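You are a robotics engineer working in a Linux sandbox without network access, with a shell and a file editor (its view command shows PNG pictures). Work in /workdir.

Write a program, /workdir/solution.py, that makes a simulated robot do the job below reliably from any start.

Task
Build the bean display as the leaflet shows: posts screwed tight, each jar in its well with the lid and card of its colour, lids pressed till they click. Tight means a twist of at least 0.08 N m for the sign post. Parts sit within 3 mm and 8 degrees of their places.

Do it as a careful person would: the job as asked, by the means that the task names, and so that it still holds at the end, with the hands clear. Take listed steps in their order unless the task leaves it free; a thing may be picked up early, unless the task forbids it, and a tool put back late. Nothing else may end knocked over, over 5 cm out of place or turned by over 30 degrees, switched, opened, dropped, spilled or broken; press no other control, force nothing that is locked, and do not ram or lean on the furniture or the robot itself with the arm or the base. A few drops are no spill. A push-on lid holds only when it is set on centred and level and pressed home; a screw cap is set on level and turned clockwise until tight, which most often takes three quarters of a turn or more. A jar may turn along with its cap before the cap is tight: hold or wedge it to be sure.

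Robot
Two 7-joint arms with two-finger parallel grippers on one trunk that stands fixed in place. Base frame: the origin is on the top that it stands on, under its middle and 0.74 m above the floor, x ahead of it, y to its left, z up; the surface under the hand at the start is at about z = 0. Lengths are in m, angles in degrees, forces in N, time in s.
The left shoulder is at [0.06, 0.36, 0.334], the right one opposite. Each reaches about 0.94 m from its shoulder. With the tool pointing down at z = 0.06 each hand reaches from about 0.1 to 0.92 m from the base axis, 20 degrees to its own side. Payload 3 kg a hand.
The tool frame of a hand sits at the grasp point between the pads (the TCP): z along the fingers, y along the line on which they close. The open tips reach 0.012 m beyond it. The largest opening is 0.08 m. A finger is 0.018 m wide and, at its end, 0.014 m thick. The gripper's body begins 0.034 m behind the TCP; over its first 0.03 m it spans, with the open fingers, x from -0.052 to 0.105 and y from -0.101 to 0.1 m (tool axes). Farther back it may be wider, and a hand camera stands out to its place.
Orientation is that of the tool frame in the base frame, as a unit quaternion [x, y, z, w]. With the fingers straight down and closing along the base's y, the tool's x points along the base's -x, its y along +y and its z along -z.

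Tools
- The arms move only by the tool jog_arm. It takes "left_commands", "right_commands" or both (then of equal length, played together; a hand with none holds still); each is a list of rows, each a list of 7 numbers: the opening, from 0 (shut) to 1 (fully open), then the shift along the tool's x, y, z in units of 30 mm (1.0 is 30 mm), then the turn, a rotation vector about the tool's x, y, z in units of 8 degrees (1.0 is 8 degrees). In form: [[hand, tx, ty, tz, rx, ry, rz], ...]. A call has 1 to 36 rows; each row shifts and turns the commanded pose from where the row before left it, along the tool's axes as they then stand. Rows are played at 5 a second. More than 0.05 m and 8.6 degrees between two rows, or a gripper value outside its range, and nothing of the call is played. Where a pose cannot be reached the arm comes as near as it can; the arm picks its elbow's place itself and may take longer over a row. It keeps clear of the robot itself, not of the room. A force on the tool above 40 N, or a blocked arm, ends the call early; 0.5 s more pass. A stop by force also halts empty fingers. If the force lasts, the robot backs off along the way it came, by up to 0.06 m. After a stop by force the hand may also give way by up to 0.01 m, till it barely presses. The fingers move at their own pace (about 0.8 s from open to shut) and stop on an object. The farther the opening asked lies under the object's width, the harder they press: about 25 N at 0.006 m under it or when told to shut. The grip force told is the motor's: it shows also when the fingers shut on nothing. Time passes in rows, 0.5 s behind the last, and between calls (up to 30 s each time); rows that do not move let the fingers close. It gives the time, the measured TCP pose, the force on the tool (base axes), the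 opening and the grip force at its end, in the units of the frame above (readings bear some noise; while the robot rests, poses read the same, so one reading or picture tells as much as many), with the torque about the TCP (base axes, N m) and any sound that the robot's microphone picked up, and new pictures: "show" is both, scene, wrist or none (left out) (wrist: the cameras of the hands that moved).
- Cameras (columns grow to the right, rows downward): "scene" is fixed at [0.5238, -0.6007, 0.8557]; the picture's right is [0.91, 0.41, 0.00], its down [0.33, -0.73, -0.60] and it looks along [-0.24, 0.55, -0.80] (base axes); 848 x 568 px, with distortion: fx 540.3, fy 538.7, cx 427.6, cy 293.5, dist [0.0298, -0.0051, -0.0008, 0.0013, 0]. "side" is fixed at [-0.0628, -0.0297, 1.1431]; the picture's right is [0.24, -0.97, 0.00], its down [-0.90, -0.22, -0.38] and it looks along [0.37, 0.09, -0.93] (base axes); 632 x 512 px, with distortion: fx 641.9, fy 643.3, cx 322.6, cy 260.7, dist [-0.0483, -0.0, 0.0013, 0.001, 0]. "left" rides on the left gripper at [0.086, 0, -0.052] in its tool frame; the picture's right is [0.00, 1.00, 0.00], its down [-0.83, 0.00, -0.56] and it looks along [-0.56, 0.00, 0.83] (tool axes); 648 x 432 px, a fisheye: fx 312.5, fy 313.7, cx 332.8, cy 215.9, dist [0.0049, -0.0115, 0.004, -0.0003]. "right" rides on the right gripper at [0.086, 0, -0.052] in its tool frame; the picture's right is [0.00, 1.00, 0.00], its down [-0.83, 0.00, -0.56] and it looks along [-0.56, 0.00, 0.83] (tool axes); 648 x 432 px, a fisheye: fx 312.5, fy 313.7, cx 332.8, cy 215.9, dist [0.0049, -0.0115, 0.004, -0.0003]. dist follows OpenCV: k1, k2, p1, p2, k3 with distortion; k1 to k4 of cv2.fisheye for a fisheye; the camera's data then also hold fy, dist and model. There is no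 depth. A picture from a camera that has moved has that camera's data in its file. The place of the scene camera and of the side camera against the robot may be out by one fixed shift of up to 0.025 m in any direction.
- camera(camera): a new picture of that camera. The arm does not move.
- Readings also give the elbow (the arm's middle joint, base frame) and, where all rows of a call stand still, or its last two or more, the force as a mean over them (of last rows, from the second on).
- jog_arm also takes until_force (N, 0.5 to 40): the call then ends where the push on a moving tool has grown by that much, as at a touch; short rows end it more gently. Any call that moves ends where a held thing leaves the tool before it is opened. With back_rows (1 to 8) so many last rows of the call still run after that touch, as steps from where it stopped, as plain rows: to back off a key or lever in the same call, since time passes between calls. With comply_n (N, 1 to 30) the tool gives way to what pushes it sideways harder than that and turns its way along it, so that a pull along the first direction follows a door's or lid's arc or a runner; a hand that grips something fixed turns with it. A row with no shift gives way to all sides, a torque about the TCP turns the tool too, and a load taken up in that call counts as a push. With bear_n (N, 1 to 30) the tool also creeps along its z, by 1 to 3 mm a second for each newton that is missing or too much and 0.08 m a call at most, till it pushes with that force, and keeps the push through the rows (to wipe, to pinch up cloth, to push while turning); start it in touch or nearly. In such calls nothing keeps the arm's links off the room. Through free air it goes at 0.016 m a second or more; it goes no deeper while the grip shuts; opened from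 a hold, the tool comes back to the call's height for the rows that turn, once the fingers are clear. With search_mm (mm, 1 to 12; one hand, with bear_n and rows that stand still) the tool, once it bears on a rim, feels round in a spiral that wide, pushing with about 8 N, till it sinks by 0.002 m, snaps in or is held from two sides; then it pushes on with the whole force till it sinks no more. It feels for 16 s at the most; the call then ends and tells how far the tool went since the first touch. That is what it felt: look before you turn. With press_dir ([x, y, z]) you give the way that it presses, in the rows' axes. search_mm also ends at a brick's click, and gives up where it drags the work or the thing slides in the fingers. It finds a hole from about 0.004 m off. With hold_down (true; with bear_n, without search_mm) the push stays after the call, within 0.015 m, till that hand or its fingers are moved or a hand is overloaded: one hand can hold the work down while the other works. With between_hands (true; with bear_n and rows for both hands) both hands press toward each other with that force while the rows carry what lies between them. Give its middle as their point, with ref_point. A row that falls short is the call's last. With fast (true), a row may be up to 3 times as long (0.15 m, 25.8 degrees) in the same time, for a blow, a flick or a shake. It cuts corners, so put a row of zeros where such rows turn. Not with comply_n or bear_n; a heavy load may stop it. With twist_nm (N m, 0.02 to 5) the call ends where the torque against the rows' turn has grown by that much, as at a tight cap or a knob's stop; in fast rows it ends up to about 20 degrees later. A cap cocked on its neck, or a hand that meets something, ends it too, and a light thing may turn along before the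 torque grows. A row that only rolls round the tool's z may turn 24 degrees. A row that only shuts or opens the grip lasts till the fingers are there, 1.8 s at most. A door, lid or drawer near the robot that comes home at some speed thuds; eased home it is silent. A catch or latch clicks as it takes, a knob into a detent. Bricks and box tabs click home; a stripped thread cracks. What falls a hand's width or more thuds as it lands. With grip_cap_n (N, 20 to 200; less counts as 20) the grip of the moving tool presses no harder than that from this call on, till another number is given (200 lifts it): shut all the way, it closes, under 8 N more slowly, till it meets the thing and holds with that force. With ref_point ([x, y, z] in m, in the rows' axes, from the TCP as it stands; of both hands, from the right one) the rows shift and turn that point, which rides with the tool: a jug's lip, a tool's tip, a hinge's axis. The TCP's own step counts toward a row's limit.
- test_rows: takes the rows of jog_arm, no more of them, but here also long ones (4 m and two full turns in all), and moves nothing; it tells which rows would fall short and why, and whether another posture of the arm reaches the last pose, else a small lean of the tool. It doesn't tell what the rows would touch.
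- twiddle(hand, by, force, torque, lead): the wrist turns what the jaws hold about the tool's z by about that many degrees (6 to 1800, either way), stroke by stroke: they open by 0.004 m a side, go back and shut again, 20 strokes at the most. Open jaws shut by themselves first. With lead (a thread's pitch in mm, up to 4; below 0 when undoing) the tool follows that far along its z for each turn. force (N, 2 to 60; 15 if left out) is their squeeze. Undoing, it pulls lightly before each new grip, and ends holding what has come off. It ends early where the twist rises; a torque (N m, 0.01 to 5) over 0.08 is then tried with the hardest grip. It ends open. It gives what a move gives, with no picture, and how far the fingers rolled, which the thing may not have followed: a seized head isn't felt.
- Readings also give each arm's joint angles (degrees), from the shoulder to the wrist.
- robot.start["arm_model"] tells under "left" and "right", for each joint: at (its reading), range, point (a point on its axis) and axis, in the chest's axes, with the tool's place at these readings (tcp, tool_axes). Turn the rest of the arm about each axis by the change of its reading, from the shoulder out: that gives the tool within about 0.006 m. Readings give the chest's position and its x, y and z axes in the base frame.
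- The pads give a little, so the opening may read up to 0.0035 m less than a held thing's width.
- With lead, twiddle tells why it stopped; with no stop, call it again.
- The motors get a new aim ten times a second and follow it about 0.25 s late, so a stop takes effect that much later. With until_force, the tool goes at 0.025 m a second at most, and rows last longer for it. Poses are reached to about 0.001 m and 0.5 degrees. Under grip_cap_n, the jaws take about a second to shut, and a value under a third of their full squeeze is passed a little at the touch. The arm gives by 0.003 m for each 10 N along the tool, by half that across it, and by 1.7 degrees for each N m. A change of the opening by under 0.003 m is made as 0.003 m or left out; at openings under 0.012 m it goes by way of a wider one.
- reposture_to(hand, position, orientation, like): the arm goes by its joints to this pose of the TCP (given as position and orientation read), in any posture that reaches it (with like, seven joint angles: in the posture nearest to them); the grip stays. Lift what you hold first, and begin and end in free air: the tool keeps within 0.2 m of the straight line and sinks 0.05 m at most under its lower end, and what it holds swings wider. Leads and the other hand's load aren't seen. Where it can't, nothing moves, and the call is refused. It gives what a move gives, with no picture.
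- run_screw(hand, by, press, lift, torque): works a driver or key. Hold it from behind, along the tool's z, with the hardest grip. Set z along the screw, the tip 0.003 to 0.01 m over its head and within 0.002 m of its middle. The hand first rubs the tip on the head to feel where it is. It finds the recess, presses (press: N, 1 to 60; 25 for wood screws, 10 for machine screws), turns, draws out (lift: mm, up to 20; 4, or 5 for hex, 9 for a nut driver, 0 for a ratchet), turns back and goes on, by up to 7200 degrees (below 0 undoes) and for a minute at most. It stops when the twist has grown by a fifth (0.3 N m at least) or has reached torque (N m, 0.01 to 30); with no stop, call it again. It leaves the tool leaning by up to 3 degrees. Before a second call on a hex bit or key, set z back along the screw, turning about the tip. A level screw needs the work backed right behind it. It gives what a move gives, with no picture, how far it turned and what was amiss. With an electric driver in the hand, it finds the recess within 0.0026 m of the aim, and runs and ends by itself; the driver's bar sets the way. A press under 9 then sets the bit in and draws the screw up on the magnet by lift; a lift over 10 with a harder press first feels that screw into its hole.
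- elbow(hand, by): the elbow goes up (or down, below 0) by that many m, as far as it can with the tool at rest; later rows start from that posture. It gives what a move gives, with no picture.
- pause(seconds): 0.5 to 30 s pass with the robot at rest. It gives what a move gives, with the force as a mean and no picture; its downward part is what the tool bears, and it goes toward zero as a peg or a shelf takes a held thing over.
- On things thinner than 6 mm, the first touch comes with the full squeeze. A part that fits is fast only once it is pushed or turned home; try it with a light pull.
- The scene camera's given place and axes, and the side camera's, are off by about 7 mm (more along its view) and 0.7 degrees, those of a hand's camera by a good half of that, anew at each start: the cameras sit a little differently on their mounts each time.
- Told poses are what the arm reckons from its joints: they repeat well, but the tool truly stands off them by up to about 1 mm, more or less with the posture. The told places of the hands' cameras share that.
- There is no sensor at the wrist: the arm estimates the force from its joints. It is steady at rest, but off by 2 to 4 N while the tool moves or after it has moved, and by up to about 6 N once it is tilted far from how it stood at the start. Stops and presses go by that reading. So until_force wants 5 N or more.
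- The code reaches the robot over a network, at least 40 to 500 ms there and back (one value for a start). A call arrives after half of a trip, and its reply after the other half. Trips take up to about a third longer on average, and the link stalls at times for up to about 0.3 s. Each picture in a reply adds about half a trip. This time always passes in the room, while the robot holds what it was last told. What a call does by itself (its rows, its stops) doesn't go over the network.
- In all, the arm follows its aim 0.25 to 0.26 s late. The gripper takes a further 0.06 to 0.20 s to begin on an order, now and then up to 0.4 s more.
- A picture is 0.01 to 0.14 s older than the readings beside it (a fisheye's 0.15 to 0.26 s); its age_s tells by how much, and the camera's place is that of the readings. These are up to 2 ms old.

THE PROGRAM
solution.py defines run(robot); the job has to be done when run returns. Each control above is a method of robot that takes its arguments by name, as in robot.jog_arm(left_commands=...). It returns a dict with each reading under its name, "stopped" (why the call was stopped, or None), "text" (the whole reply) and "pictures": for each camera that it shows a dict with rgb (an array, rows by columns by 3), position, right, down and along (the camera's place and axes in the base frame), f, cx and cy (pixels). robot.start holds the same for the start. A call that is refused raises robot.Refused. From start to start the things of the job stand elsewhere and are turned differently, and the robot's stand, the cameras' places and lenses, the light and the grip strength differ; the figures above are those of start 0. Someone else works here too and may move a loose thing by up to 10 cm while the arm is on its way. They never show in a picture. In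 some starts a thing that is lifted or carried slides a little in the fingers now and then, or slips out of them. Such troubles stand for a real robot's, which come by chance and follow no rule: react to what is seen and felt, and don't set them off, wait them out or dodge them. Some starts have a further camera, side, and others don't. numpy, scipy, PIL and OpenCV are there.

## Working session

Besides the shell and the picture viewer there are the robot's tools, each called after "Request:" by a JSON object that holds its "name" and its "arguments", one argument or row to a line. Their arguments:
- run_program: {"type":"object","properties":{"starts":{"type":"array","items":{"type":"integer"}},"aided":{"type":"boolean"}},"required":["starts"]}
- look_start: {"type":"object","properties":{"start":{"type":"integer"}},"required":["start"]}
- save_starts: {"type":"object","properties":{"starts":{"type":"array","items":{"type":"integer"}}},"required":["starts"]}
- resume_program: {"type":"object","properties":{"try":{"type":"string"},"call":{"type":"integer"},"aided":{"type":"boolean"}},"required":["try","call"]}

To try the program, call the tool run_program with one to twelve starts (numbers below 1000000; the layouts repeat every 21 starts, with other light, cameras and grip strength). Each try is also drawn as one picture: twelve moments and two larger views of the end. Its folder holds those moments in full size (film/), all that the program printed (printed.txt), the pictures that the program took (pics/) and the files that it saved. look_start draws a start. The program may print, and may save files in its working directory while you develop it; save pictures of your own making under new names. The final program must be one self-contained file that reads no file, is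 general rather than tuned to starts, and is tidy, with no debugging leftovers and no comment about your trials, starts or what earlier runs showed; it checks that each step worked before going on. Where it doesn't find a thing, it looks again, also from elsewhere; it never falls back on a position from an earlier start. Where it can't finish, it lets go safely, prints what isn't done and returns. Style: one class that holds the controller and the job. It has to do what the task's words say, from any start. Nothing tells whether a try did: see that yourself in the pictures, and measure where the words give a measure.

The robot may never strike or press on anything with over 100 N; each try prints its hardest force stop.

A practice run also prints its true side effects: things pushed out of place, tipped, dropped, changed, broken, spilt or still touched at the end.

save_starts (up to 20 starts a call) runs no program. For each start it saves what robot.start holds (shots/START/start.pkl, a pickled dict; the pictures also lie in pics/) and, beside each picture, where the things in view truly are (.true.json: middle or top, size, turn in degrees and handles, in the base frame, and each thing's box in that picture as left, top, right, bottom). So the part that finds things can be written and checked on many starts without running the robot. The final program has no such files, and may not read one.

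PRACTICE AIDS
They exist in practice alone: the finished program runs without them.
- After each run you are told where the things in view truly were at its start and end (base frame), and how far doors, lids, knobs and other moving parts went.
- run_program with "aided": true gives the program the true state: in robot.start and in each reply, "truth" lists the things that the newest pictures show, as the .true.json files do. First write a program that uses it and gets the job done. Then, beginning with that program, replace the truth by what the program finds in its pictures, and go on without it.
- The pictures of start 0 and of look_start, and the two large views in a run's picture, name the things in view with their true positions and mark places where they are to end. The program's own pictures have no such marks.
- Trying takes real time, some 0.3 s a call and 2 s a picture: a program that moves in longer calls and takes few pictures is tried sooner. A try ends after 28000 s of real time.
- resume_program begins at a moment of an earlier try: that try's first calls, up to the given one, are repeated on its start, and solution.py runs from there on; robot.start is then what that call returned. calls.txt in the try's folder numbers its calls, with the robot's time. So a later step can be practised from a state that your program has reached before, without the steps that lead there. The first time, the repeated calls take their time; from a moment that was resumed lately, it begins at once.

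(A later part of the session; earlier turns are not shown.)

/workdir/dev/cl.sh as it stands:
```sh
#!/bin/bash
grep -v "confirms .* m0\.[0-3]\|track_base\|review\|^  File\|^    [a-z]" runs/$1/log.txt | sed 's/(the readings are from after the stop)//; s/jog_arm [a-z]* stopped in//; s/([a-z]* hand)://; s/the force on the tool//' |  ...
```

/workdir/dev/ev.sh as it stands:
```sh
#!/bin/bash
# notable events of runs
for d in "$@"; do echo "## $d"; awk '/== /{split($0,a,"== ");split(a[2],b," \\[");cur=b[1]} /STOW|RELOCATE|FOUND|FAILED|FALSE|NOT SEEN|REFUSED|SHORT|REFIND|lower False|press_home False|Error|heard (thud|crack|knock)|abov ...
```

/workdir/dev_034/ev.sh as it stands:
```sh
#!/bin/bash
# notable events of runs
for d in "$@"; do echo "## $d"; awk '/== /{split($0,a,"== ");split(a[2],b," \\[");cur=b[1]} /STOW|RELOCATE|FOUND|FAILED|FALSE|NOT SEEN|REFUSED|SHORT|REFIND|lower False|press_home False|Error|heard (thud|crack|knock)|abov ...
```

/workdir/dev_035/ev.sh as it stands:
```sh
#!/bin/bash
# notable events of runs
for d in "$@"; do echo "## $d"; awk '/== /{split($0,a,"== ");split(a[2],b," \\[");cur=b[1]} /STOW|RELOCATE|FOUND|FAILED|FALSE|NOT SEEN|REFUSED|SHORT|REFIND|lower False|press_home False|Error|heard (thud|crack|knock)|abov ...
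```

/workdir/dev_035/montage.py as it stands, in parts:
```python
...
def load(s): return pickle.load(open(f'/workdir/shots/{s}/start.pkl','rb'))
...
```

Request:
{"name": "run_program", "arguments": {
  "starts": [122,123,124,125,126,127,128,129,130,131]
}}

```text
start 122: the program ran to its end; ended at 1386 s after 574 calls; force stops 0; side effects: none; picture: runs/053_start122/film.png
truly, at the start (base frame, m): house blend jar middle [0.286, 0.271, 0.031], turned 128.0 degrees; house blend card middle [0.261, -0.351, 0.028], turned -88.0 degrees; highland coffee jar middle [0.542, 0.294, 0.031], turned 151.0 degrees; highland coffee card middle [0.259, -0.271, 0.028], turned -88.0 degrees; filter coffee jar middle [0.131, 0.071, 0.031], turned -125.0 degrees; filter coffee card middle [0.317, -0.35, 0.028], turned -88.0 degrees; valley coffee jar middle [0.195, 0.23, 0.031], turned 57.0 degrees; valley coffee card middle [0.315, -0.27, 0.028], turned -88.0 degrees; brass finial middle [0.447, 0.065, 0.013], turned -65.0 degrees; brass finial middle [0.274, 0.424, 0.013], turned 25.0 degrees; header sign middle [0.367, -0.01, 0.023], turned -86.0 degrees; jar lid middle [0.457, -0.378, 0.008], turned 6.0 degrees; jar lid middle [0.441, 0.155, 0.008], turned 93.0 degrees; jar lid middle [0.166, -0.264, 0.008], turned 33.0 degrees; jar lid middle [0.448, -0.216, 0.008], turned 2.0 degrees; sign post middle [0.412, 0.321, 0.09], turned -87.0 degrees
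truly, at the end (base frame, m): house blend jar middle [0.26, 0.104, 0.045], turned 75.0 degrees; house blend card middle [0.207, 0.106, 0.037], turned 90.0 degrees; highland coffee jar middle [0.258, 0.021, 0.045], turned 105.0 degrees; highland coffee card middle [0.208, 0.021, 0.037], turned 89.0 degrees; filter coffee jar middle [0.259, -0.062, 0.045], turned -155.0 degrees; filter coffee card middle [0.207, -0.063, 0.037], turned -91.0 degrees; valley coffee jar middle [0.258, -0.145, 0.045], turned -124.0 degrees; valley coffee card middle [0.206, -0.147, 0.037], turned 90.0 degrees; brass finial middle [0.297, -0.186, 0.181], turned -6.0 degrees; brass finial middle [0.3, 0.144, 0.181], turned -8.0 degrees; header sign middle [0.298, -0.021, 0.146], turned -90.0 degrees; jar lid middle [0.26, 0.104, 0.074], turned -100.0 degrees; jar lid middle [0.258, 0.021, 0.074], turned 77.0 degrees; jar lid middle [0.259, -0.062, 0.074], turned 108.0 degrees; jar lid middle [0.258, -0.145, 0.074], turned 106.0 degrees; sign post middle [0.297, -0.186, 0.1], turned -141.0 degrees
138 pics; 574 calls; cpu 188 clock 1385.8 MB 318

start 123: the program ran to its end; ended at 1436 s after 601 calls; force stops 0; side effects: none; picture: runs/053_start123/film.png
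truly, at the start (base frame, m): house blend jar middle [0.14, 0.176, 0.031], turned -15.0 degrees; house blend card middle [0.328, -0.454, 0.028], turned -92.0 degrees; highland coffee jar middle [0.493, 0.327, 0.031], turned 127.0 degrees; highland coffee card middle [0.33, -0.374, 0.028], turned -92.0 degrees; filter coffee jar middle [0.451, 0.116, 0.031], turned -111.0 degrees; filter coffee card middle [0.384, -0.455, 0.028], turned -92.0 degrees; valley coffee jar middle [0.242, 0.32, 0.031], turned -136.0 degrees; valley coffee card middle [0.386, -0.375, 0.028], turned -92.0 degrees; brass finial middle [0.403, -0.168, 0.013], turned -47.0 degrees; brass finial middle [0.514, 0.182, 0.013], turned 161.0 degrees; header sign middle [0.358, -0.07, 0.023], turned -90.0 degrees; jar lid middle [0.468, -0.492, 0.008], turned 121.0 degrees; jar lid middle [0.459, -0.086, 0.008], turned 61.0 degrees; jar lid middle [0.094, -0.081, 0.008], turned 164.0 degrees; jar lid middle [0.415, -0.233, 0.008], turned 84.0 degrees; sign post middle [0.277, 0.234, 0.09], turned -56.0 degrees
truly, at the end (base frame, m): house blend jar middle [0.26, 0.057, 0.045], turned -61.0 degrees; house blend card middle [0.208, 0.056, 0.037], turned 90.0 degrees; highland coffee jar middle [0.259, -0.028, 0.045], turned 51.0 degrees; highland coffee card middle [0.207, -0.027, 0.037], turned -90.0 degrees; filter coffee jar middle [0.259, -0.112, 0.045], turned -125.0 degrees; filter coffee card middle [0.207, -0.111, 0.037], turned 90.0 degrees; valley coffee jar middle [0.259, -0.196, 0.045], turned 14.0 degrees; valley coffee card middle [0.207, -0.195, 0.037], turned -90.0 degrees; brass finial middle [0.3, 0.095, 0.181], turned -2.0 degrees; brass finial middle [0.298, -0.235, 0.181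], turned 145.0 degrees; header sign middle [0.299, -0.071, 0.146], turned -90.0 degrees; jar lid middle [0.26, 0.057, 0.074], turned -74.0 degrees; jar lid middle [0.259, -0.028, 0.074], turned 91.0 degrees; jar lid middle [0.259, -0.112, 0.074], turned -137.0 degrees; jar lid middle [0.259, -0.196, 0.074], turned -157.0 degrees; sign post middle [0.299, 0.095, 0.1], turned -68.0 degrees
142 pics; 601 calls; cpu 189 clock 1435.5 MB 316

start 124: the program ran to its end; ended at 1466 s after 605 calls; force stops 0; side effects: none; picture: runs/053_start124/film.png
truly, at the start (base frame, m): house blend jar middle [0.455, 0.442, 0.031], turned -170.0 degrees; house blend card middle [0.323, -0.331, 0.028], turned -85.0 degrees; highland coffee jar middle [0.435, 0.076, 0.031], turned -96.0 degrees; highland coffee card middle [0.317, -0.252, 0.028], turned -85.0 degrees; filter coffee jar middle [0.282, 0.457, 0.031], turned 78.0 degrees; filter coffee card middle [0.379, -0.327, 0.028], turned -85.0 degrees; valley coffee jar middle [0.257, 0.329, 0.031], turned -68.0 degrees; valley coffee card middle [0.372, -0.247, 0.028], turned -85.0 degrees; brass finial middle [0.377, 0.384, 0.013], turned -11.0 degrees; brass finial middle [0.15, 0.215, 0.013], turned -34.0 degrees; header sign middle [0.351, 0.048, 0.023], turned -90.0 degrees; jar lid middle [0.113, -0.226, 0.008], turned 41.0 degrees; jar lid middle [0.427, -0.001, 0.008], turned 78.0 degrees; jar lid middle [0.465, -0.236, 0.008], turned -109.0 degrees; jar lid middle [0.474, -0.105, 0.008], turned -102.0 degrees; sign post middle [0.444, 0.356, 0.09], turned -87.0 degrees
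truly, at the end (base frame, m): house blend jar middle [0.259, 0.158, 0.045], turned -84.0 degrees; house blend card middle [0.208, 0.156, 0.037], turned 89.0 degrees; highland coffee jar middle [0.258, 0.073, 0.045], turned -97.0 degrees; highland coffee card middle [0.207, 0.074, 0.037], turned -91.0 degrees; filter coffee jar middle [0.258, -0.011, 0.045], turned -48.0 degrees; filter coffee card middle [0.207, -0.012, 0.037], turned 90.0 degrees; valley coffee jar middle [0.258, -0.096, 0.045], turned -150.0 degrees; valley coffee card middle [0.207, -0.095, 0.037], turned -90.0 degrees; brass finial middle [0.297, -0.134, 0.181], turned -116.0 degrees; brass finial middle [0.299, 0.196, 0.181], turned -49.0 degrees; header sign middle [0.298, 0.031, 0.146], turned -91.0 degrees; jar lid middle [0.259, 0.158, 0.074], turned -109.0 degrees; jar lid middle [0.258, 0.073, 0.074], turned 63.0 degrees; jar lid middle [0.258, -0.011, 0.074], turned -139.0 degrees; jar lid middle [0.258, -0.096, 0.074], turned 79.0 degrees; sign post middle [0.297, -0.134, 0.1], turned -140.0 degrees
147 pics; 605 calls; cpu 186 clock 1465.7 MB 322

start 125: the program ran to its end; ended at 752 s after 272 calls; force stops 0; side effects: none; picture: runs/053_start125/film.png
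truly, at the start (base frame, m): house blend jar middle [0.113, 0.159, 0.031], turned 83.0 degrees; house blend card middle [0.25, -0.344, 0.028], turned -96.0 degrees; highland coffee jar middle [0.306, 0.513, 0.031], turned -30.0 degrees; highland coffee card middle [0.258, -0.265, 0.028], turned -96.0 degrees; filter coffee jar middle [0.183, 0.292, 0.031], turned -20.0 degrees; filter coffee card middle [0.306, -0.35, 0.028], turned -96.0 degrees; valley coffee jar middle [0.263, 0.42, 0.031], turned 37.0 degrees; valley coffee card middle [0.314, -0.271, 0.028], turned -96.0 degrees; brass finial middle [0.405, 0.183, 0.013], turned -33.0 degrees; brass finial middle [0.427, -0.077, 0.013], turned -3.0 degrees; header sign middle [0.358, 0.03, 0.023], turned -90.0 degrees; jar lid middle [0.035, -0.202, 0.008], turned 139.0 degrees; jar lid middle [0.433, 0.09, 0.008], turned -132.0 degrees; jar lid middle [0.564, -0.309, 0.008], turned 176.0 degrees; jar lid middle [0.397, -0.234, 0.008], turned 130.0 degrees; sign post middle [0.377, 0.335, 0.09], turned -111.0 degrees
truly, at the end (base frame, m): house blend jar middle [0.188, 0.282, 0.026], turned 163.0 degrees; house blend card middle [0.25, -0.344, 0.028], turned -96.0 degrees; highland coffee jar middle [0.259, 0.072, 0.045], turned -120.0 degrees; highland coffee card middle [0.258, -0.265, 0.028], turned -96.0 degrees; filter coffee jar middle [0.259, -0.013, 0.045], turned 85.0 degrees; filter coffee card middle [0.306, -0.35, 0.028], turned -96.0 degrees; valley coffee jar middle [0.259, -0.095, 0.045], turned -158.0 degrees; valley coffee card middle [0.314, -0.271, 0.028], turned -96.0 degrees; brass finial middle [0.405, 0.183, 0.013], turned -33.0 degrees; brass finial middle [0.427, -0.077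, 0.013], turned -3.0 degrees; header sign middle [0.358, 0.03, 0.023], turned -90.0 degrees; jar lid middle [0.035, -0.202, 0.008], turned 139.0 degrees; jar lid middle [0.433, 0.09, 0.008], turned -132.0 degrees; jar lid middle [0.564, -0.309, 0.008], turned 176.0 degrees; jar lid middle [0.397, -0.234, 0.008], turned 130.0 degrees; sign post middle [0.299, -0.135, 0.1], turned -133.0 degrees
RuntimeError: no way was found to seat each jar
64 pics; 272 calls; cpu 118 clock 751.6 MB 315

start 126: the program ran to its end; ended at 1657 s after 614 calls; force stops 0; side effects: none; picture: runs/053_start126/film.png
truly, at the start (base frame, m): house blend jar middle [0.485, 0.402, 0.031], turned -29.0 degrees; house blend card middle [0.324, -0.301, 0.028], turned -81.0 degrees; highland coffee jar middle [0.268, 0.289, 0.031], turned -107.0 degrees; highland coffee card middle [0.312, -0.222, 0.028], turned -81.0 degrees; filter coffee jar middle [0.125, 0.231, 0.031], turned 135.0 degrees; filter coffee card middle [0.379, -0.293, 0.028], turned -81.0 degrees; valley coffee jar middle [0.26, 0.372, 0.031], turned 139.0 degrees; valley coffee card middle [0.367, -0.214, 0.028], turned -81.0 degrees; brass finial middle [0.446, -0.16, 0.013], turned 174.0 degrees; brass finial middle [0.038, 0.186, 0.013], turned 157.0 degrees; header sign middle [0.368, 0.029, 0.023], turned -93.0 degrees; jar lid middle [0.185, -0.341, 0.008], turned 98.0 degrees; jar lid middle [0.552, 0.317, 0.008], turned 25.0 degrees; jar lid middle [0.505, -0.338, 0.008], turned -21.0 degrees; jar lid middle [0.448, -0.092, 0.008], turned -93.0 degrees; sign post middle [0.381, 0.325, 0.09], turned -82.0 degrees
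truly, at the end (base frame, m): house blend jar middle [0.258, 0.157, 0.045], turned -101.0 degrees; house blend card middle [0.208, 0.157, 0.037], turned -90.0 degrees; highland coffee jar middle [0.259, 0.072, 0.045], turned -89.0 degrees; highland coffee card middle [0.208, 0.073, 0.037], turned -90.0 degrees; filter coffee jar middle [0.258, -0.011, 0.045], turned -151.0 degrees; filter coffee card middle [0.207, -0.011, 0.037], turned -90.0 degrees; valley coffee jar middle [0.258, -0.096, 0.045], turned 5.0 degrees; valley coffee card middle [0.206, -0.096, 0.037], turned -90.0 degrees; brass finial middle [0.297, -0.135, 0.181], turned -97.0 degrees; brass finial middle [0.299, 0.195, 0.181], turned 141.0 degrees; header sign middle [0.298, 0.029, 0.146], turned -91.0 degrees; jar lid middle [0.258, 0.157, 0.074], turned -55.0 degrees; jar lid middle [0.259, 0.072, 0.074], turned -20.0 degrees; jar lid middle [0.258, -0.011, 0.074], turned 39.0 degrees; jar lid middle [0.258, -0.096, 0.074], turned 102.0 degrees; sign post middle [0.299, 0.195, 0.1], turned -70.0 degrees
146 pics; 614 calls; cpu 215 clock 1656.5 MB 319

start 127: the program ran to its end; ended at 1613 s after 650 calls; force stops 0; side effects: none; picture: runs/053_start127/film.png
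truly, at the start (base frame, m): house blend jar middle [0.422, -0.103, 0.031], turned -26.0 degrees; house blend card middle [0.327, -0.455, 0.028], turned -90.0 degrees; highland coffee jar middle [0.132, -0.091, 0.031], turned 37.0 degrees; highland coffee card middle [0.327, -0.375, 0.028], turned -90.0 degrees; filter coffee jar middle [0.09, 0.108, 0.031], turned 43.0 degrees; filter coffee card middle [0.383, -0.455, 0.028], turned -90.0 degrees; valley coffee jar middle [0.591, 0.149, 0.031], turned 179.0 degrees; valley coffee card middle [0.383, -0.375, 0.028], turned -90.0 degrees; brass finial middle [0.133, 0.207, 0.013], turned 75.0 degrees; brass finial middle [0.086, 0.021, 0.013], turned 157.0 degrees; header sign middle [0.355, -0.104, 0.023], turned -89.0 degrees; jar lid middle [0.246, -0.377, 0.008], turned -133.0 degrees; jar lid middle [0.446, -0.408, 0.008], turned 89.0 degrees; jar lid middle [0.462, -0.512, 0.008], turned 10.0 degrees; jar lid middle [0.42, -0.247, 0.008], turned 63.0 degrees; sign post middle [0.428, 0.061, 0.09], turned -102.0 degrees
truly, at the end (base frame, m): house blend jar middle [0.26, 0.008, 0.045], turned 18.0 degrees; house blend card middle [0.209, 0.007, 0.037], turned -90.0 degrees; highland coffee jar middle [0.259, -0.078, 0.045], turned 8.0 degrees; highland coffee card middle [0.208, -0.077, 0.037], turned -90.0 degrees; filter coffee jar middle [0.259, -0.162, 0.045], turned 65.0 degrees; filter coffee card middle [0.208, -0.16, 0.037], turned 89.0 degrees; valley coffee jar middle [0.259, -0.246, 0.045], turned -6.0 degrees; valley coffee card middle [0.207, -0.245, 0.037], turned -90.0 degrees; brass finial middle [0.3, 0.046, 0.181], turned 44.0 degrees; brass finial middle [0.299, -0.284, 0.181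], turned 142.0 degrees; header sign middle [0.299, -0.12, 0.146], turned -90.0 degrees; jar lid middle [0.26, 0.008, 0.074], turned -107.0 degrees; jar lid middle [0.259, -0.078, 0.074], turned 149.0 degrees; jar lid middle [0.259, -0.162, 0.074], turned 84.0 degrees; jar lid middle [0.259, -0.246, 0.074], turned 55.0 degrees; sign post middle [0.3, 0.046, 0.1], turned -113.0 degrees
152 pics; 650 calls; cpu 283 clock 1613.1 MB 316

start 128: the program ran to its end; ended at 1420 s after 581 calls; force stops 0; side effects: none; picture: runs/053_start128/film.png
truly, at the start (base frame, m): house blend jar middle [0.51, 0.16, 0.031], turned 0.0 degrees; house blend card middle [0.299, -0.505, 0.028], turned -75.0 degrees; highland coffee jar middle [0.063, 0.108, 0.031], turned 153.0 degrees; highland coffee card middle [0.278, -0.428, 0.028], turned -75.0 degrees; filter coffee jar middle [0.413, 0.147, 0.031], turned -180.0 degrees; filter coffee card middle [0.353, -0.49, 0.028], turned -75.0 degrees; valley coffee jar middle [0.148, 0.074, 0.031], turned -145.0 degrees; valley coffee card middle [0.332, -0.413, 0.028], turned -75.0 degrees; brass finial middle [0.425, 0.046, 0.013], turned 9.0 degrees; brass finial middle [0.419, -0.267, 0.013], turned -172.0 degrees; header sign middle [0.368, -0.161, 0.023], turned -91.0 degrees; jar lid middle [0.14, -0.529, 0.008], turned -155.0 degrees; jar lid middle [0.44, -0.097, 0.008], turned -94.0 degrees; jar lid middle [0.458, -0.419, 0.008], turned 8.0 degrees; jar lid middle [0.463, -0.505, 0.008], turned -5.0 degrees; sign post middle [0.314, 0.158, 0.09], turned -89.0 degrees
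truly, at the end (base frame, m): house blend jar middle [0.267, -0.028, 0.045], turned -57.0 degrees; house blend card middle [0.216, -0.029, 0.037], turned -87.0 degrees; highland coffee jar middle [0.272, -0.112, 0.045], turned 141.0 degrees; highland coffee card middle [0.22, -0.113, 0.037], turned -87.0 degrees; filter coffee jar middle [0.275, -0.195, 0.045], turned 138.0 degrees; filter coffee card middle [0.224, -0.197, 0.037], turned 93.0 degrees; valley coffee jar middle [0.28, -0.279, 0.045], turned -22.0 degrees; valley coffee card middle [0.228, -0.281, 0.037], turned -88.0 degrees; brass finial middle [0.321, -0.316, 0.181], turned -18.0 degrees; brass finial middle [0.306, 0.014, 0.181], turned -49.0 degrees; header sign middle [0.313, -0.152, 0.146], turned -88.0 degrees; jar lid middle [0.267, -0.028, 0.074], turned 73.0 degrees; jar lid middle [0.272, -0.112, 0.074], turned -106.0 degrees; jar lid middle [0.275, -0.195, 0.074], turned 26.0 degrees; jar lid middle [0.28, -0.279, 0.074], turned 88.0 degrees; sign post middle [0.306, 0.014, 0.1], turned -95.0 degrees
140 pics; 581 calls; cpu 201 clock 1419.7 MB 309

start 129: the program ran to its end; ended at 1627 s after 661 calls; force stops 0; side effects: none; picture: runs/053_start129/film.png
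truly, at the start (base frame, m): house blend jar middle [0.389, 0.049, 0.031], turned -150.0 degrees; house blend card middle [0.289, -0.499, 0.028], turned -96.0 degrees; highland coffee jar middle [0.178, 0.257, 0.031], turned 179.0 degrees; highland coffee card middle [0.297, -0.42, 0.028], turned -96.0 degrees; filter coffee jar middle [0.032, 0.211, 0.031], turned 51.0 degrees; filter coffee card middle [0.344, -0.505, 0.028], turned -96.0 degrees; valley coffee jar middle [0.008, 0.099, 0.031], turned 118.0 degrees; valley coffee card middle [0.352, -0.425, 0.028], turned -96.0 degrees; brass finial middle [0.094, -0.082, 0.013], turned -1.0 degrees; brass finial middle [0.281, 0.349, 0.013], turned -133.0 degrees; header sign middle [0.314, -0.123, 0.023], turned -91.0 degrees; jar lid middle [0.199, -0.506, 0.008], turned -163.0 degrees; jar lid middle [0.379, -0.038, 0.008], turned -160.0 degrees; jar lid middle [0.195, -0.382, 0.008], turned -24.0 degrees; jar lid middle [0.376, -0.329, 0.008], turned 12.0 degrees; sign post middle [0.262, 0.187, 0.09], turned -84.0 degrees
truly, at the end (base frame, m): house blend jar middle [0.238, 0.002, 0.045], turned -108.0 degrees; house blend card middle [0.188, 0.003, 0.037], turned -94.0 degrees; highland coffee jar middle [0.232, -0.084, 0.045], turned -109.0 degrees; highland coffee card middle [0.182, -0.079, 0.037], turned -94.0 degrees; filter coffee jar middle [0.226, -0.167, 0.045], turned -177.0 degrees; filter coffee card middle [0.176, -0.164, 0.037], turned 86.0 degrees; valley coffee jar middle [0.222, -0.252, 0.045], turned 146.0 degrees; valley coffee card middle [0.171, -0.249, 0.037], turned -94.0 degrees; brass finial middle [0.259, -0.293, 0.181], turned 100.0 degrees; brass finial middle [0.281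, 0.036, 0.181], turned 179.0 degrees; header sign middle [0.271, -0.128, 0.146], turned -94.0 degrees; jar lid middle [0.238, 0.002, 0.074], turned 118.0 degrees; jar lid middle [0.232, -0.084, 0.074], turned 167.0 degrees; jar lid middle [0.226, -0.167, 0.074], turned 62.0 degrees; jar lid middle [0.222, -0.252, 0.074], turned 83.0 degrees; sign post middle [0.281, 0.037, 0.1], turned -90.0 degrees
147 pics; 661 calls; cpu 295 clock 1627.1 MB 352

start 130: the program ran to its end; ended at 1669 s after 683 calls; force stops 0; side effects: none; picture: runs/053_start130/film.png
truly, at the start (base frame, m): house blend jar middle [0.388, 0.266, 0.031], turned -125.0 degrees; house blend card middle [0.279, -0.522, 0.028], turned -90.0 degrees; highland coffee jar middle [0.106, 0.063, 0.031], turned 131.0 degrees; highland coffee card middle [0.278, -0.442, 0.028], turned -90.0 degrees; filter coffee jar middle [0.071, 0.203, 0.031], turned 0.0 degrees; filter coffee card middle [0.335, -0.521, 0.028], turned -90.0 degrees; valley coffee jar middle [0.229, 0.081, 0.031], turned 61.0 degrees; valley coffee card middle [0.334, -0.441, 0.028], turned -90.0 degrees; brass finial middle [0.398, -0.398, 0.013], turned 176.0 degrees; brass finial middle [0.468, -0.003, 0.013], turned 31.0 degrees; header sign middle [0.358, -0.178, 0.023], turned -89.0 degrees; jar lid middle [0.127, -0.576, 0.008], turned -1.0 degrees; jar lid middle [0.458, -0.159, 0.008], turned -16.0 degrees; jar lid middle [0.462, -0.499, 0.008], turned 139.0 degrees; jar lid middle [0.438, -0.247, 0.008], turned -120.0 degrees; sign post middle [0.366, 0.115, 0.09], turned -74.0 degrees
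truly, at the end (base frame, m): house blend jar middle [0.266, -0.028, 0.045], turned -93.0 degrees; house blend card middle [0.215, -0.03, 0.037], turned -87.0 degrees; highland coffee jar middle [0.269, -0.111, 0.045], turned 163.0 degrees; highland coffee card middle [0.219, -0.113, 0.037], turned -87.0 degrees; filter coffee jar middle [0.273, -0.196, 0.045], turned 113.0 degrees; filter coffee card middle [0.222, -0.198, 0.037], turned 93.0 degrees; valley coffee jar middle [0.277, -0.28, 0.045], turned -102.0 degrees; valley coffee card middle [0.226, -0.281, 0.037], turned 92.0 degrees; brass finial middle [0.304, 0.013, 0.181], turned 74.0 degrees; brass finial middle [0.318, -0.317, 0.181], turned -27.0 degrees; header sign middle [0.31, -0.153, 0.146], turned 92.0 degrees; jar lid middle [0.269, -0.111, 0.074], turned -29.0 degrees; jar lid middle [0.273, -0.196, 0.074], turned -159.0 degrees; jar lid middle [0.277, -0.28, 0.074], turned 46.0 degrees; sign post middle [0.318, -0.316, 0.1], turned -80.0 degrees; sign post middle [0.304, 0.013, 0.1], turned -80.0 degrees
155 pics; 682 calls; cpu 238 clock 1669.4 MB 311

start 131: the program ran to its end; ended at 2126 s after 922 calls; force stops 0; side effects: none; picture: runs/053_start131/film.png
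truly, at the start (base frame, m): house blend jar middle [0.113, 0.106, 0.031], turned 15.0 degrees; house blend card middle [0.328, -0.49, 0.028], turned -91.0 degrees; highland coffee jar middle [0.238, 0.091, 0.031], turned 140.0 degrees; highland coffee card middle [0.329, -0.41, 0.028], turned -91.0 degrees; filter coffee jar middle [0.421, -0.105, 0.031], turned 0.0 degrees; filter coffee card middle [0.384, -0.491, 0.028], turned -91.0 degrees; valley coffee jar middle [0.267, 0.244, 0.031], turned 79.0 degrees; valley coffee card middle [0.385, -0.411, 0.028], turned -91.0 degrees; brass finial middle [0.461, 0.111, 0.013], turned 179.0 degrees; brass finial middle [0.093, -0.103, 0.013], turned -45.0 degrees; header sign middle [0.354, -0.161, 0.023], turned -91.0 degrees; jar lid middle [0.274, -0.603, 0.008], turned -99.0 degrees; jar lid middle [0.445, -0.003, 0.008], turned 51.0 degrees; jar lid middle [0.112, -0.225, 0.008], turned -66.0 degrees; jar lid middle [0.451, -0.282, 0.008], turned -21.0 degrees; sign post middle [0.398, 0.145, 0.09], turned -90.0 degrees
truly, at the end (base frame, m): house blend jar middle [0.254, -0.024, 0.045], turned 97.0 degrees; house blend card middle [0.204, -0.025, 0.037], turned -89.0 degrees; highland coffee jar middle [0.257, -0.108, 0.045], turned 125.0 degrees; highland coffee card middle [0.205, -0.109, 0.037], turned -89.0 degrees; filter coffee jar middle [0.257, -0.193, 0.045], turned 15.0 degrees; filter coffee card middle [0.207, -0.193, 0.037], turned 91.0 degrees; valley coffee jar middle [0.26, -0.278, 0.045], turned -142.0 degrees; valley coffee card middle [0.207, -0.278, 0.037], turned -89.0 degrees; brass finial middle [0.299, -0.315, 0.181], turned 57.0 degrees; brass finial middle [0.295, 0.014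, 0.181], turned 76.0 degrees; header sign middle [0.296, -0.151, 0.146], turned -89.0 degrees; jar lid middle [0.254, -0.024, 0.074], turned 37.0 degrees; jar lid middle [0.257, -0.108, 0.074], turned 37.0 degrees; jar lid middle [0.257, -0.193, 0.074], turned -55.0 degrees; jar lid middle [0.26, -0.278, 0.074], turned 178.0 degrees; sign post middle [0.299, -0.315, 0.1], turned -148.0 degrees
205 pics; 922 calls; cpu 286 clock 2126.2 MB 315
```

```bash
cd /workdir; sed -i 's/|SHORT|/|/' dev/ev.sh; dev/ev.sh $(cd runs; ls -d 053_*) | grep -v "(True,)\|REFUSED" | cut -c1-120 | awk '!s[$0]++' | head -70; python3 - <<'E'
import json,glob
for f in sorted(glob.glob('shots/0/pics/*.true.json'))[:4]:
    d=json.load(open(f)); L=d if isinstance(d,list) else d.get('things',d)
    print(f, list(d) if isinstance(d,dict) else len(d))
    for t in L:
        if isinstance(t,dict) and ('house blend card' in t['name'] or 'header' in t['name']): print('  ',t)
E
ls runs/053_start130/pics | tail -22 | tr '\n' ' '
```

```text
## 053_start122
## 053_start123
green jar:   RELOCATE green jar
green jar:   FOUND [39.9 70.7  0. ] lean 0.0 0.0
green jar:   CARRY_OUT FAILED
## 053_start124
blue jar:   RELOCATE blue jar
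blue jar:   FOUND [-42.4  27.1   0. ] lean 0.0 0.0
blue jar:   CARRY_OUT FAILED
yellow lid:   NOT SEEN IN [-2.3  4.6  3.2]
## 053_start125
red jar:   RELOCATE red jar
red jar:   FOUND [29.2 60.4  0. ] lean 0.0 0.0
red jar:   CARRY_OUT FAILED
red jar:   STOW
red jar:   FOUND [-80.5  95.9  25.4] lean 90.0 0.0
red jar:    raise RuntimeError(f"no way was found to seat each {kind}")
red jar:RuntimeError: no way was found to seat each jar
## 053_start126
yellow jar:   RELOCATE yellow jar
yellow jar:   FOUND [ 1.3 -0.1  0. ] lean 0.0 0.99
red lid: #66 take_aim v2 m0.84 c1.58 d[ 1.3  0.2 -3.9] r0.5 lean0.5
green card: #108 take_aim v2 m0.69 c1.14 d[  0.  -10.1 -28.9] r21.5 lean21.5
green card: #110 take_aim v2 m0.90 c1.39 d[ 0.8 -2.6 18.6] r1.0 lean1.0
## 053_start127
yellow jar:   [194] heard thud
yellow jar:   TRAVEL FAILED left () [  72.   31.    0.  108.   -0.   42. -183.] from [  23.    8.    4.  132.    1.   43
yellow jar:   STOW
yellow jar:   FOUND [-92.9  -2.9  25.4] lean 90.0 0.0
yellow jar:   CARRY_OUT FAILED
## 053_start128
:   REFIND BASE [-6.2 -6.9 -0. ] 2.518315843372997
## 053_start129
:   REFIND BASE [-8.1  8.8 -0. ] -2.632861928212066
:   REFIND BASE [-4.6 -1.7  0. ] -1.5968573596621845
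yellow jar:   FOUND [1.7 0.5 0. ] lean 0.0 0.99
## 053_start130
:   REFIND BASE [-7.5 -7.6 -0. ] 2.2742183176498747
red lid:   NOT SEEN IN [-2.9 -4.6  3.8]
green card: #127 finish v2 m0.72 c1.94 d[-0.1 -1.   5.8] r32.6 lean32.6
green card:   FINISH FALSE
green card:   RELOCATE green card
green card:   FOUND [-0.1 11.5 -9.5] lean 0.0 0.77
green card:   CARRY_OUT FAILED
## 053_start131
:   REFIND BASE [-4.1 -5.6  0.1] 0.3384441747280701
red jar:   FOUND [-49.7  -8.5  25.4] lean 90.0 0.0
red jar:   FOUND [-0.3 10.7  0. ] lean 90.0 0.98
red jar:   NOT SEEN IN [-0.6 -7.9 -0.6]
red jar:   [324] lower False off [ 0.5  0.5 19.9] F [-0.1 -0.8 -2.1] w 0.05
red jar:   [332] lower False off [ 0.3  0.3 20.7] F [ 0.8 -1.9  0. ] w 0.05
red jar:   NOT SEEN IN [-0.9 -6.9 -0.8]
red jar:   NOT SEEN IN [ 0.4 -4.5 -0.3]
red jar:   [399] lower False off [-2.6  2.1 13.4] F [-0.5 -0.6 -0.8] w 0.0508
red jar:   [413] lower False off [-3.9  3.7 13. ] F [ 1.5  0.1 -1.1] w 0.0508
red jar:   [427] lower False off [-5.1 -1.  12.8] F [ 1.7 -0.2 -1.2] w 0.0508
red jar:   [468] lower False off [-7.7  1.8 14.2] F [ 0.8 -0.1 -2.5] w 0.0508
blue card: #147 seen_in v2 m0.91 c0.50 d[-0.3 -1.4 -4.1] r1.8 lean2.0
sign:   RELOCATE sign
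sign:   FOUND [ 0.1 19.   0. ] lean 0.0 0.08
sign:   CARRY_OUT FAILED
finial:   [871] heard thud
finial:   TRAVEL FAILED left () [ 39.  42.  43.  80. -30.  69.  -4.] from [ 34.  21.  22. 115. -11.  46.  -2.] mate [  0
finial:   STOW
finial:   RELOCATE finial
finial:   FOUND [1.7 1.6 0. ] lean 1.0 1.0
finial:   CARRY_OUT FAILED
finial:   TRAVEL FAILED left () [ 67.  27.   3.  97.   5.  42. -23.] from [ 47.  26.   9. 111.  16.  40. -87.] mate [ -0
finial:   FOUND [-68.1 -77.6   0. ] lean 0.0 0.0
shots/0/pics/000_left.true.json ['time_s', 'things']
   {'name': 'house blend card', 'centre': [0.324, -0.301, 0.028], 'size': [0.056, 0.004, 0.046], 'yaw': -81.0, 'tilt': 0, 'foot_top_z': [0.005, 0.051], 'box': [-17, 151, -9, 158]}
   {'name': 'header sign', 'centre': [0.368, 0.029, 0.023], 'size': [0.36, 0.018, 0.045], 'yaw': -93.0, 'tilt': 0, 'foot_top_z': [0.0, 0.045], 'box': [9, 132, 160, 182]}
shots/0/pics/000_right.true.json ['time_s', 'things']
   {'name': 'house blend card', 'centre': [0.324, -0.301, 0.028], 'size': [0.056, 0.004, 0.046], 'yaw': -81.0, 'tilt': 0, 'foot_top_z': [0.005, 0.051], 'box': [44, -55, 105, -5]}
   {'name': 'header sign', 'centre': [0.368, 0.029, 0.023], 'size': [0.36, 0.018, 0.045], 'yaw': -93.0, 'tilt': 0, 'foot_top_z': [0.0, 0.045], 'box': [149, -54, 506, -11]}
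shots/0/pics/000_scene.true.json ['time_s', 'things']
   {'name': 'house blend card', 'centre': [0.324, -0.301, 0.028], 'size': [0.056, 0.004, 0.046], 'yaw': -81.0, 'tilt': 0, 'foot_top_z': [0.005, 0.051], 'box': [396, 411, 409, 453]}
   {'name': 'header sign', 'centre': [0.368, 0.029, 0.023], 'size': [0.36, 0.018, 0.045], 'yaw': -93.0, 'tilt': 0, 'foot_top_z': [0.0, 0.045], 'box': [453, 226, 534, 375]}
shots/0/pics/000_side.true.json ['time_s', 'things']
   {'name': 'house blend card', 'centre': [0.324, -0.301, 0.028], 'size': [0.056, 0.004, 0.046], 'yaw': -81.0, 'tilt': 0, 'foot_top_z': [0.005, 0.051], 'box': [503, 321, 536, 332]}
   {'name': 'header sign', 'centre': [0.368, 0.029, 0.023], 'size': [0.36, 0.018, 0.045], 'yaw': -93.0, 'tilt': 0, 'foot_top_z': [0.0, 0.045], 'box': [255, 231, 444, 299]}
698_left.json 698_left.png 699_right.json 699_right.png 702_left.json 702_left.png 703_right.json 703_right.png 712_left.json 712_left.png 723_right.json 723_right.png 724_left.json 724_left.png 727_right.json 727_right.png 728_left.json 728_left.png 731_right.json 731_right.png 732_left.json 732_left.png 
```

```bash
cd /workdir && ls runs/053_start130/film | tr '\n' ' '; grep -n "ckpt" runs/053_start130/log.txt | tail -8 | cut -c1-150; python3 - <<'E'
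import cv2,glob,numpy as np,json
fs=sorted(glob.glob('runs/053_start130/pics/*.png'),key=lambda f:int(f.split('/')[-1].split('_')[0]))[-24:]
rows=[]
for f in fs:
    j=json.load(open(f[:-3]+'json'));rows.append((j['position'][0]-.3*j['along'][0],f))
rows.sort();print(rows[:2],rows[-2:])
cv2.imwrite('dev/out/a.png',np.vstack([np.hstack([cv2.imread(f) for _,f in r]) for r in (rows[:2],rows[-2:])]))
E
```

```text
00_0s.png 01_40s.png 02_77s.png 03_102s.png 04_187s.png 05_406s.png 06_562s.png 07_779s.png 08_1069s.png 09_1249s.png 10_1458s.png 11_1669s.png 149:-- ckpt 451 == red card [ 278.9 -522.5    5. ] -> [214.4 -29.1  14. ] right pitch -15 grip [ -0. -22.  44.] cost 6.6 t=1164 cpu=155
163:-- ckpt 482 == blue card [ 334.9 -522.     5. ] -> [ 221.7 -197.5   14. ] right pitch 30 grip [ 0. 22. 44.] cost 6.1 t=1228 cpu=160
172:-- ckpt 513 == green card [ 278.2 -442.2    5. ] -> [ 218.  -113.1   14. ] left pitch 15 grip [ 0. 22. 44.] cost 5.7 t=1288 cpu=164
181:-- ckpt 556 == green card [ 218.2 -126.6   23.5] -> [ 218.  -113.2   14. ] left pitch -15 grip [ -0. -22.  49.] cost 9.1 t=1406 cpu=206
194:-- ckpt 585 == sign [ 358.9 -178.2    0. ] -> [ 310.6 -151.4  123. ] left pitch 0 grip [ 0.   0.  49.5] cost 5.2 t=1465 cpu=216
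202:-- ckpt 620 == finial [ 398.3 -398.     0. ] -> [304.3  13.1 168. ] right pitch 0 grip [ 0.   0.  15.5] cost 2.6 t=1548 cpu=232
209:-- ckpt 649 == finial [468.8  -2.4   0. ] -> [ 317.8 -316.5  168. ] left pitch -15 grip [ 0.   0.  16.4] cost 4.7 t=1607 cpu=237
215:-- ckpt end DONE
[(-0.27538, 'runs/053_start130/pics/637_right.png'), (0.07879, 'runs/053_start130/pics/723_right.png')] [(0.8657600000000001, 'runs/053_start130/pics/673_right.png'), (0.8657900000000001, 'runs/053_start130/pics/664_right.png')]
```

View /workdir/dev/out/a.png

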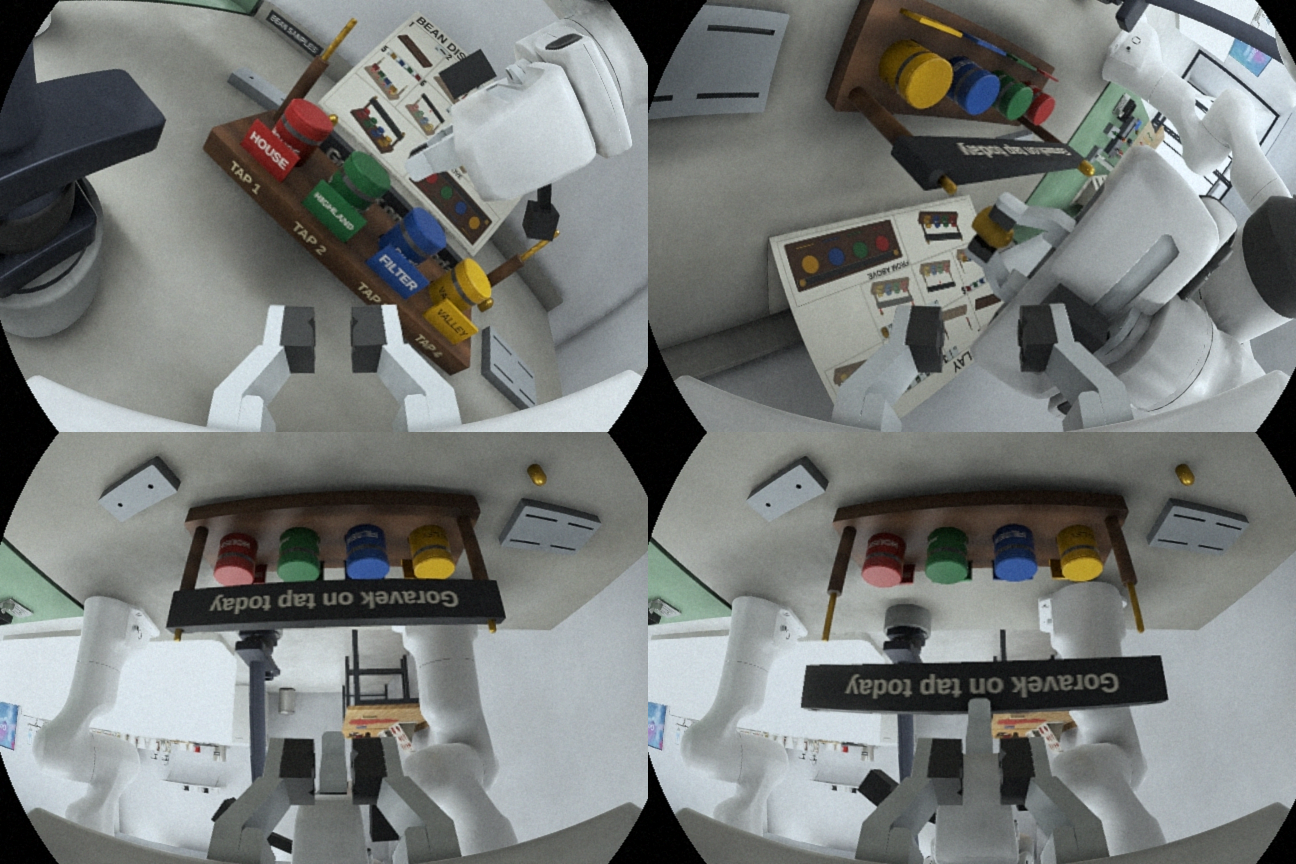

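```bash
cd /workdir; dev/cl.sh 053_start131 | awk '/== red jar/{f=1} f' | grep -v "'clock'" | head -78 | cut -c1-135; echo; dev/cl.sh 053_start125 | grep -v "'clock'" | tail -14 | cut -c1-135
```

```text
-- ckpt 161 == red jar [114.  106.3   0. ] -> [258.3 -18.3  14. ] right pitch 0 grip [ 0.  0. 43.] cost 1.9 t=498 cpu=70
      #42 confirms red jar m1.00 c1.00 d[-0.9  1.2  0. ] r[0. 0. 0.]
   [177]  row 11  the held thing left the tool [113.9 107.4 111.9] [ 0.6  0.9 -0.3]
   STOW
   RELOCATE red jar
   FOUND [-49.7  -8.5  25.4] lean 90.0 0.0
   CARRY_OUT FAILED
-- ckpt 187 == red jar [64.2 98.5 25.4] -> [ 509.  -484.4   25.4] right pitch 0 grip [14. -0. 31.] cost 8.8 t=572 cpu=104
      #46 confirms red jar m0.97 c1.00 d[-0.5 -0.2  0. ] r[-0.   0.   0.2]
      #48 take_aim v2 m0.94 c1.94 d[-1.   0.6 -0.2] r0.1 lean90.0
   [211]  row 13  FORCE [ 541.2 -474.7   36.3] [ 0.9  1.4 -0.4]
   [211] lower True off [0.2 0.2 0.1] F [ 0.9  1.4 -0.4] w 0.0619
      #50 seen_in v2 m0.94 c1.94 d[ 0.1 -0.  -0.1] r0.0 lean90.0
-- ckpt 215 == red jar [ 509.  -484.4   25.4] -> [ 520.  -484.4    0. ] right pitch 78 grip [-0. -0. 49.] cost 5.1 t=647 cpu=123
      #52 confirms red jar m0.42 c2.00 d[2.5 7.4 0. ] r[0.   0.   0.87]
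   RELOCATE red jar
      #54 confirms red jar m0.98 c2.00 d[-0.3 10.7  0. ] r[0.   0.   1.23]
   FOUND [-0.3 10.7  0. ] lean 90.0 0.98
   CARRY_OUT FAILED
-- ckpt 236 == red jar [ 508.7 -473.6   25.4] -> [ 520.  -484.4    0. ] right pitch 78 grip [-0. -0. 49.] cost 7.3 t=696 cpu=132
      #55 confirms red jar m0.93 c1.00 d[-1.4  1.4  0. ] r[-0.   -0.   -0.75]
      #57 take_aim v2 m1.00 c0.86 d[-0.1  0.9  0.9] r0.8 lean0.9
   [255] lower True off [ 0.6  0.8 -0.9] F [ 1.7 -1.8  0.3] w 0.05
      #59 seen_in v2 m0.98 c0.86 d[-0.2 -0.1 -0.1] r0.0 lean0.2
-- ckpt 259 == green jar [238.3  91.5   0. ] -> [ 260.8 -103.6   14. ] right pitch 0 grip [ 0.  0. 43.] cost 1.8 t=747 cpu=138
      #60 confirms green jar m1.00 c1.00 d[-0.8  0.2  0. ] r[0. 0. 0.]
      #62 take_aim v2 m0.89 c1.86 d[ 0.   0.7 -0.5] r0.1 lean0.1
   [284]  row 13  FORCE [ 260.3 -102.3   56.8] [ 0.5 -0.1 -0.8]
   [284] lower True off [ 0.7  0.5 -0.7] F [ 0.5 -0.1 -0.8] w 0.0508
      #64 seen_in v2 m0.85 c1.86 d[-0.1 -0.1  0.3] r0.1 lean0.2
      #66 finish v2 m0.92 c1.83 d[-0.3 -0.2 -0.7] r1.0 lean1.0
-- ckpt 290 == red jar [ 520.  -484.4    0. ] -> [259.  -17.4  14. ] right pitch 0 grip [ 0.  0. 43.] cost 1.9 t=811 cpu=145
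      #67 confirms red jar m1.00 c1.00 d[0.3 0.8 0. ] r[0. 0. 0.]
      #69 take_aim v2 m0.92 c1.76 d[-0.7  0.8 -0.7] r0.0 lean0.1
   [312]  row 6  FORCE [259.  -18.8  67.4] [-0.8 -3.9 -1.6]
   [315] bear 8 {'search_mm': 3} sank -11.0 went [ -2.6  -7.1 -10.9] F [ 1.7  3.  -0.6]
   [315] lower True off [-2.7 -7.4 -1.3] F [ 1.7  3.  -0.6] w 0.05
      #71 seen_in v2 m0.84 c1.02 d[ 0.4 -0.4  0.7] r0.5 lean0.2
   NOT SEEN IN [-0.6 -7.9 -0.6]
      #73 take_aim v2 m0.92 c1.76 d[ 0.1  0.  -0.2] r0.5 lean0.4
   [323] SHORT right by [ 1.  -0.4  3. ] [ 0.71 -0.5  -0.15] at [257.2 -18.5  77.3] q [ 54.7   8.5   4.5 157.1  -3.4  13.7 -28. ] | []
   [324]  row 3  FORCE [256.7 -17.6  77.2] [-0.1 -0.8 -2.1]
   [324] lower False off [ 0.5  0.5 19.9] F [-0.1 -0.8 -2.1] w 0.05
      #75 take_aim v2 m0.89 c1.76 d[-0.3  0.3  0.3] r0.0 lean0.1
   [331]  row 7  FORCE [256.7 -18.3  77.4] [ 0.6 -1.1 -1. ]
   [332]  row 4  FORCE [256.7 -18.1  77.6] [ 0.8 -1.9  0. ]
   [332] lower False off [ 0.3  0.3 20.7] F [ 0.8 -1.9  0. ] w 0.05
      #77 take_aim v2 m0.88 c1.76 d[-0.2  0.1 -0.3] r0.2 lean0.5
   [340]  row 3  FORCE [256.4 -19.3  74.3] [ 0.4 -2.2 -0.8]
   [341]  row 12  it sank and bears again, or is held from two sides [255.3 -25.   56.2] [-0.1  0.  -1.1]
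   [343] bear 8 {'search_mm': 3} sank -18.1 went [ -1.1  -5.7 -18.1] F [ 0.4  0.3 -1.6]
   [343] lower True off [-0.9 -6.5 -1.1] F [ 0.4  0.3 -1.6] w 0.05
      #79 seen_in v2 m0.87 c1.02 d[ 0.1 -0.5  0.2] r0.5 lean0.3
   NOT SEEN IN [-0.9 -6.9 -0.8]
   STOW
      #81 take_aim v2 m0.96 c1.81 d[-0.6 -0.4 -0. ] r0.2 lean0.4
   [359]  row 13  FORCE [ 521.3 -483.8   42.2] [ 1.  -0.2 -0.5]
   [359] lower True off [ 0.7 -0.1 -0.8] F [ 1.  -0.2 -0.5] w 0.05
      #83 seen_in v2 m0.98 c1.78 d[-0.   0.2  0.3] r0.1 lean0.0
   CARRY_OUT FAILED
-- ckpt 363 == red jar [ 520.3 -483.5    0. ] -> [255.6 -18.3  14. ] right pitch 0 grip [ 0.  0. 43.] cost 2.2 t=960 cpu=155
      #84 confirms red jar m1.00 c1.00 d[ 0.7 -0.3  0. ] r[0. 0. 0.]
      #86 take_aim v2 m0.96 c1.72 d[ 0.3 -0.1 -0.1] r0.2 lean0.4
   [384]  row 5  FORCE [255.6 -17.4  70.8] [ 1.4  0.5 -0.6]
   [385]  row 12  it sank and bears again, or is held from two sides [255.5 -22.6  56.8] [-0.7 -1.  -1.1]
   [387] bear 8 {'search_mm': 3} sank -14.0 went [  0.   -5.2 -14. ] F [-0.8 -0.9 -1.2]
   [387] lower True off [ 0.4 -4.4 -0.3] F [-0.8 -0.9 -1.2] w 0.0508
   NOT SEEN IN [ 0.4 -4.5 -0.3]
      #90 take_aim v2 m0.95 c1.72 d[-0.2 -0.1 -0. ] r0.2 lean0.2
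   [396]  row 4  FORCE [255.5 -17.6  70.7] [-0.1  0.  -1.4]
   [399] bear 8 {'search_mm': 3} sank -0.2 went [-2.7  1.7 -0.2] F [-0.5 -0.6 -0.8]
   [399] lower False off [-2.6  2.1 13.4] F [-0.5 -0.6 -0.8] w 0.0508
      #92 take_aim v2 m0.95 c1.73 d[-0.  -0.  -0.1] r0.2 lean0.5
   [410]  row 5  FORCE [255.3 -17.9  70.2] [ 0.3  0.5 -0.9]
   [413] bear 8 {'search_mm': 3} sank 0.1 went [-3.8  3.6  0.1] F [ 1.5  0.1 -1.1]
   [413] lower False off [-3.9  3.7 13. ] F [ 1.5  0.1 -1.1] w 0.0508
      #94 take_aim v2 m0.96 c1.72 d[-0.2 -0.1  0.4] r0.4 lean0.4
   [424]  row 6  FORCE [255.6 -17.6  70.1] [-0.3  1.  -1.1]

   FOUND [29.2 60.4  0. ] lean 0.0 0.0
   CARRY_OUT FAILED
-- ckpt 245 == red jar [142.7 218.8   0. ] -> [259.2 155.6  14. ] right pitch 0 grip [ 0.  0. 43.] cost 2.6 t=682 cpu=98
      #58 confirms red jar m1.00 c1.00 d[-0.2  0.3  0. ] r[0. 0. 0.]
   [254]  row 11  the held thing left the tool [142.  218.6 112. ] [ 0.4  0.3 -0.8]
   STOW
   RELOCATE red jar
   FOUND [-80.5  95.9  25.4] lean 90.0 0.0
   CARRY_OUT FAILED
Traceback (most recent call last):
RuntimeError: no way was found to seat each jar
```

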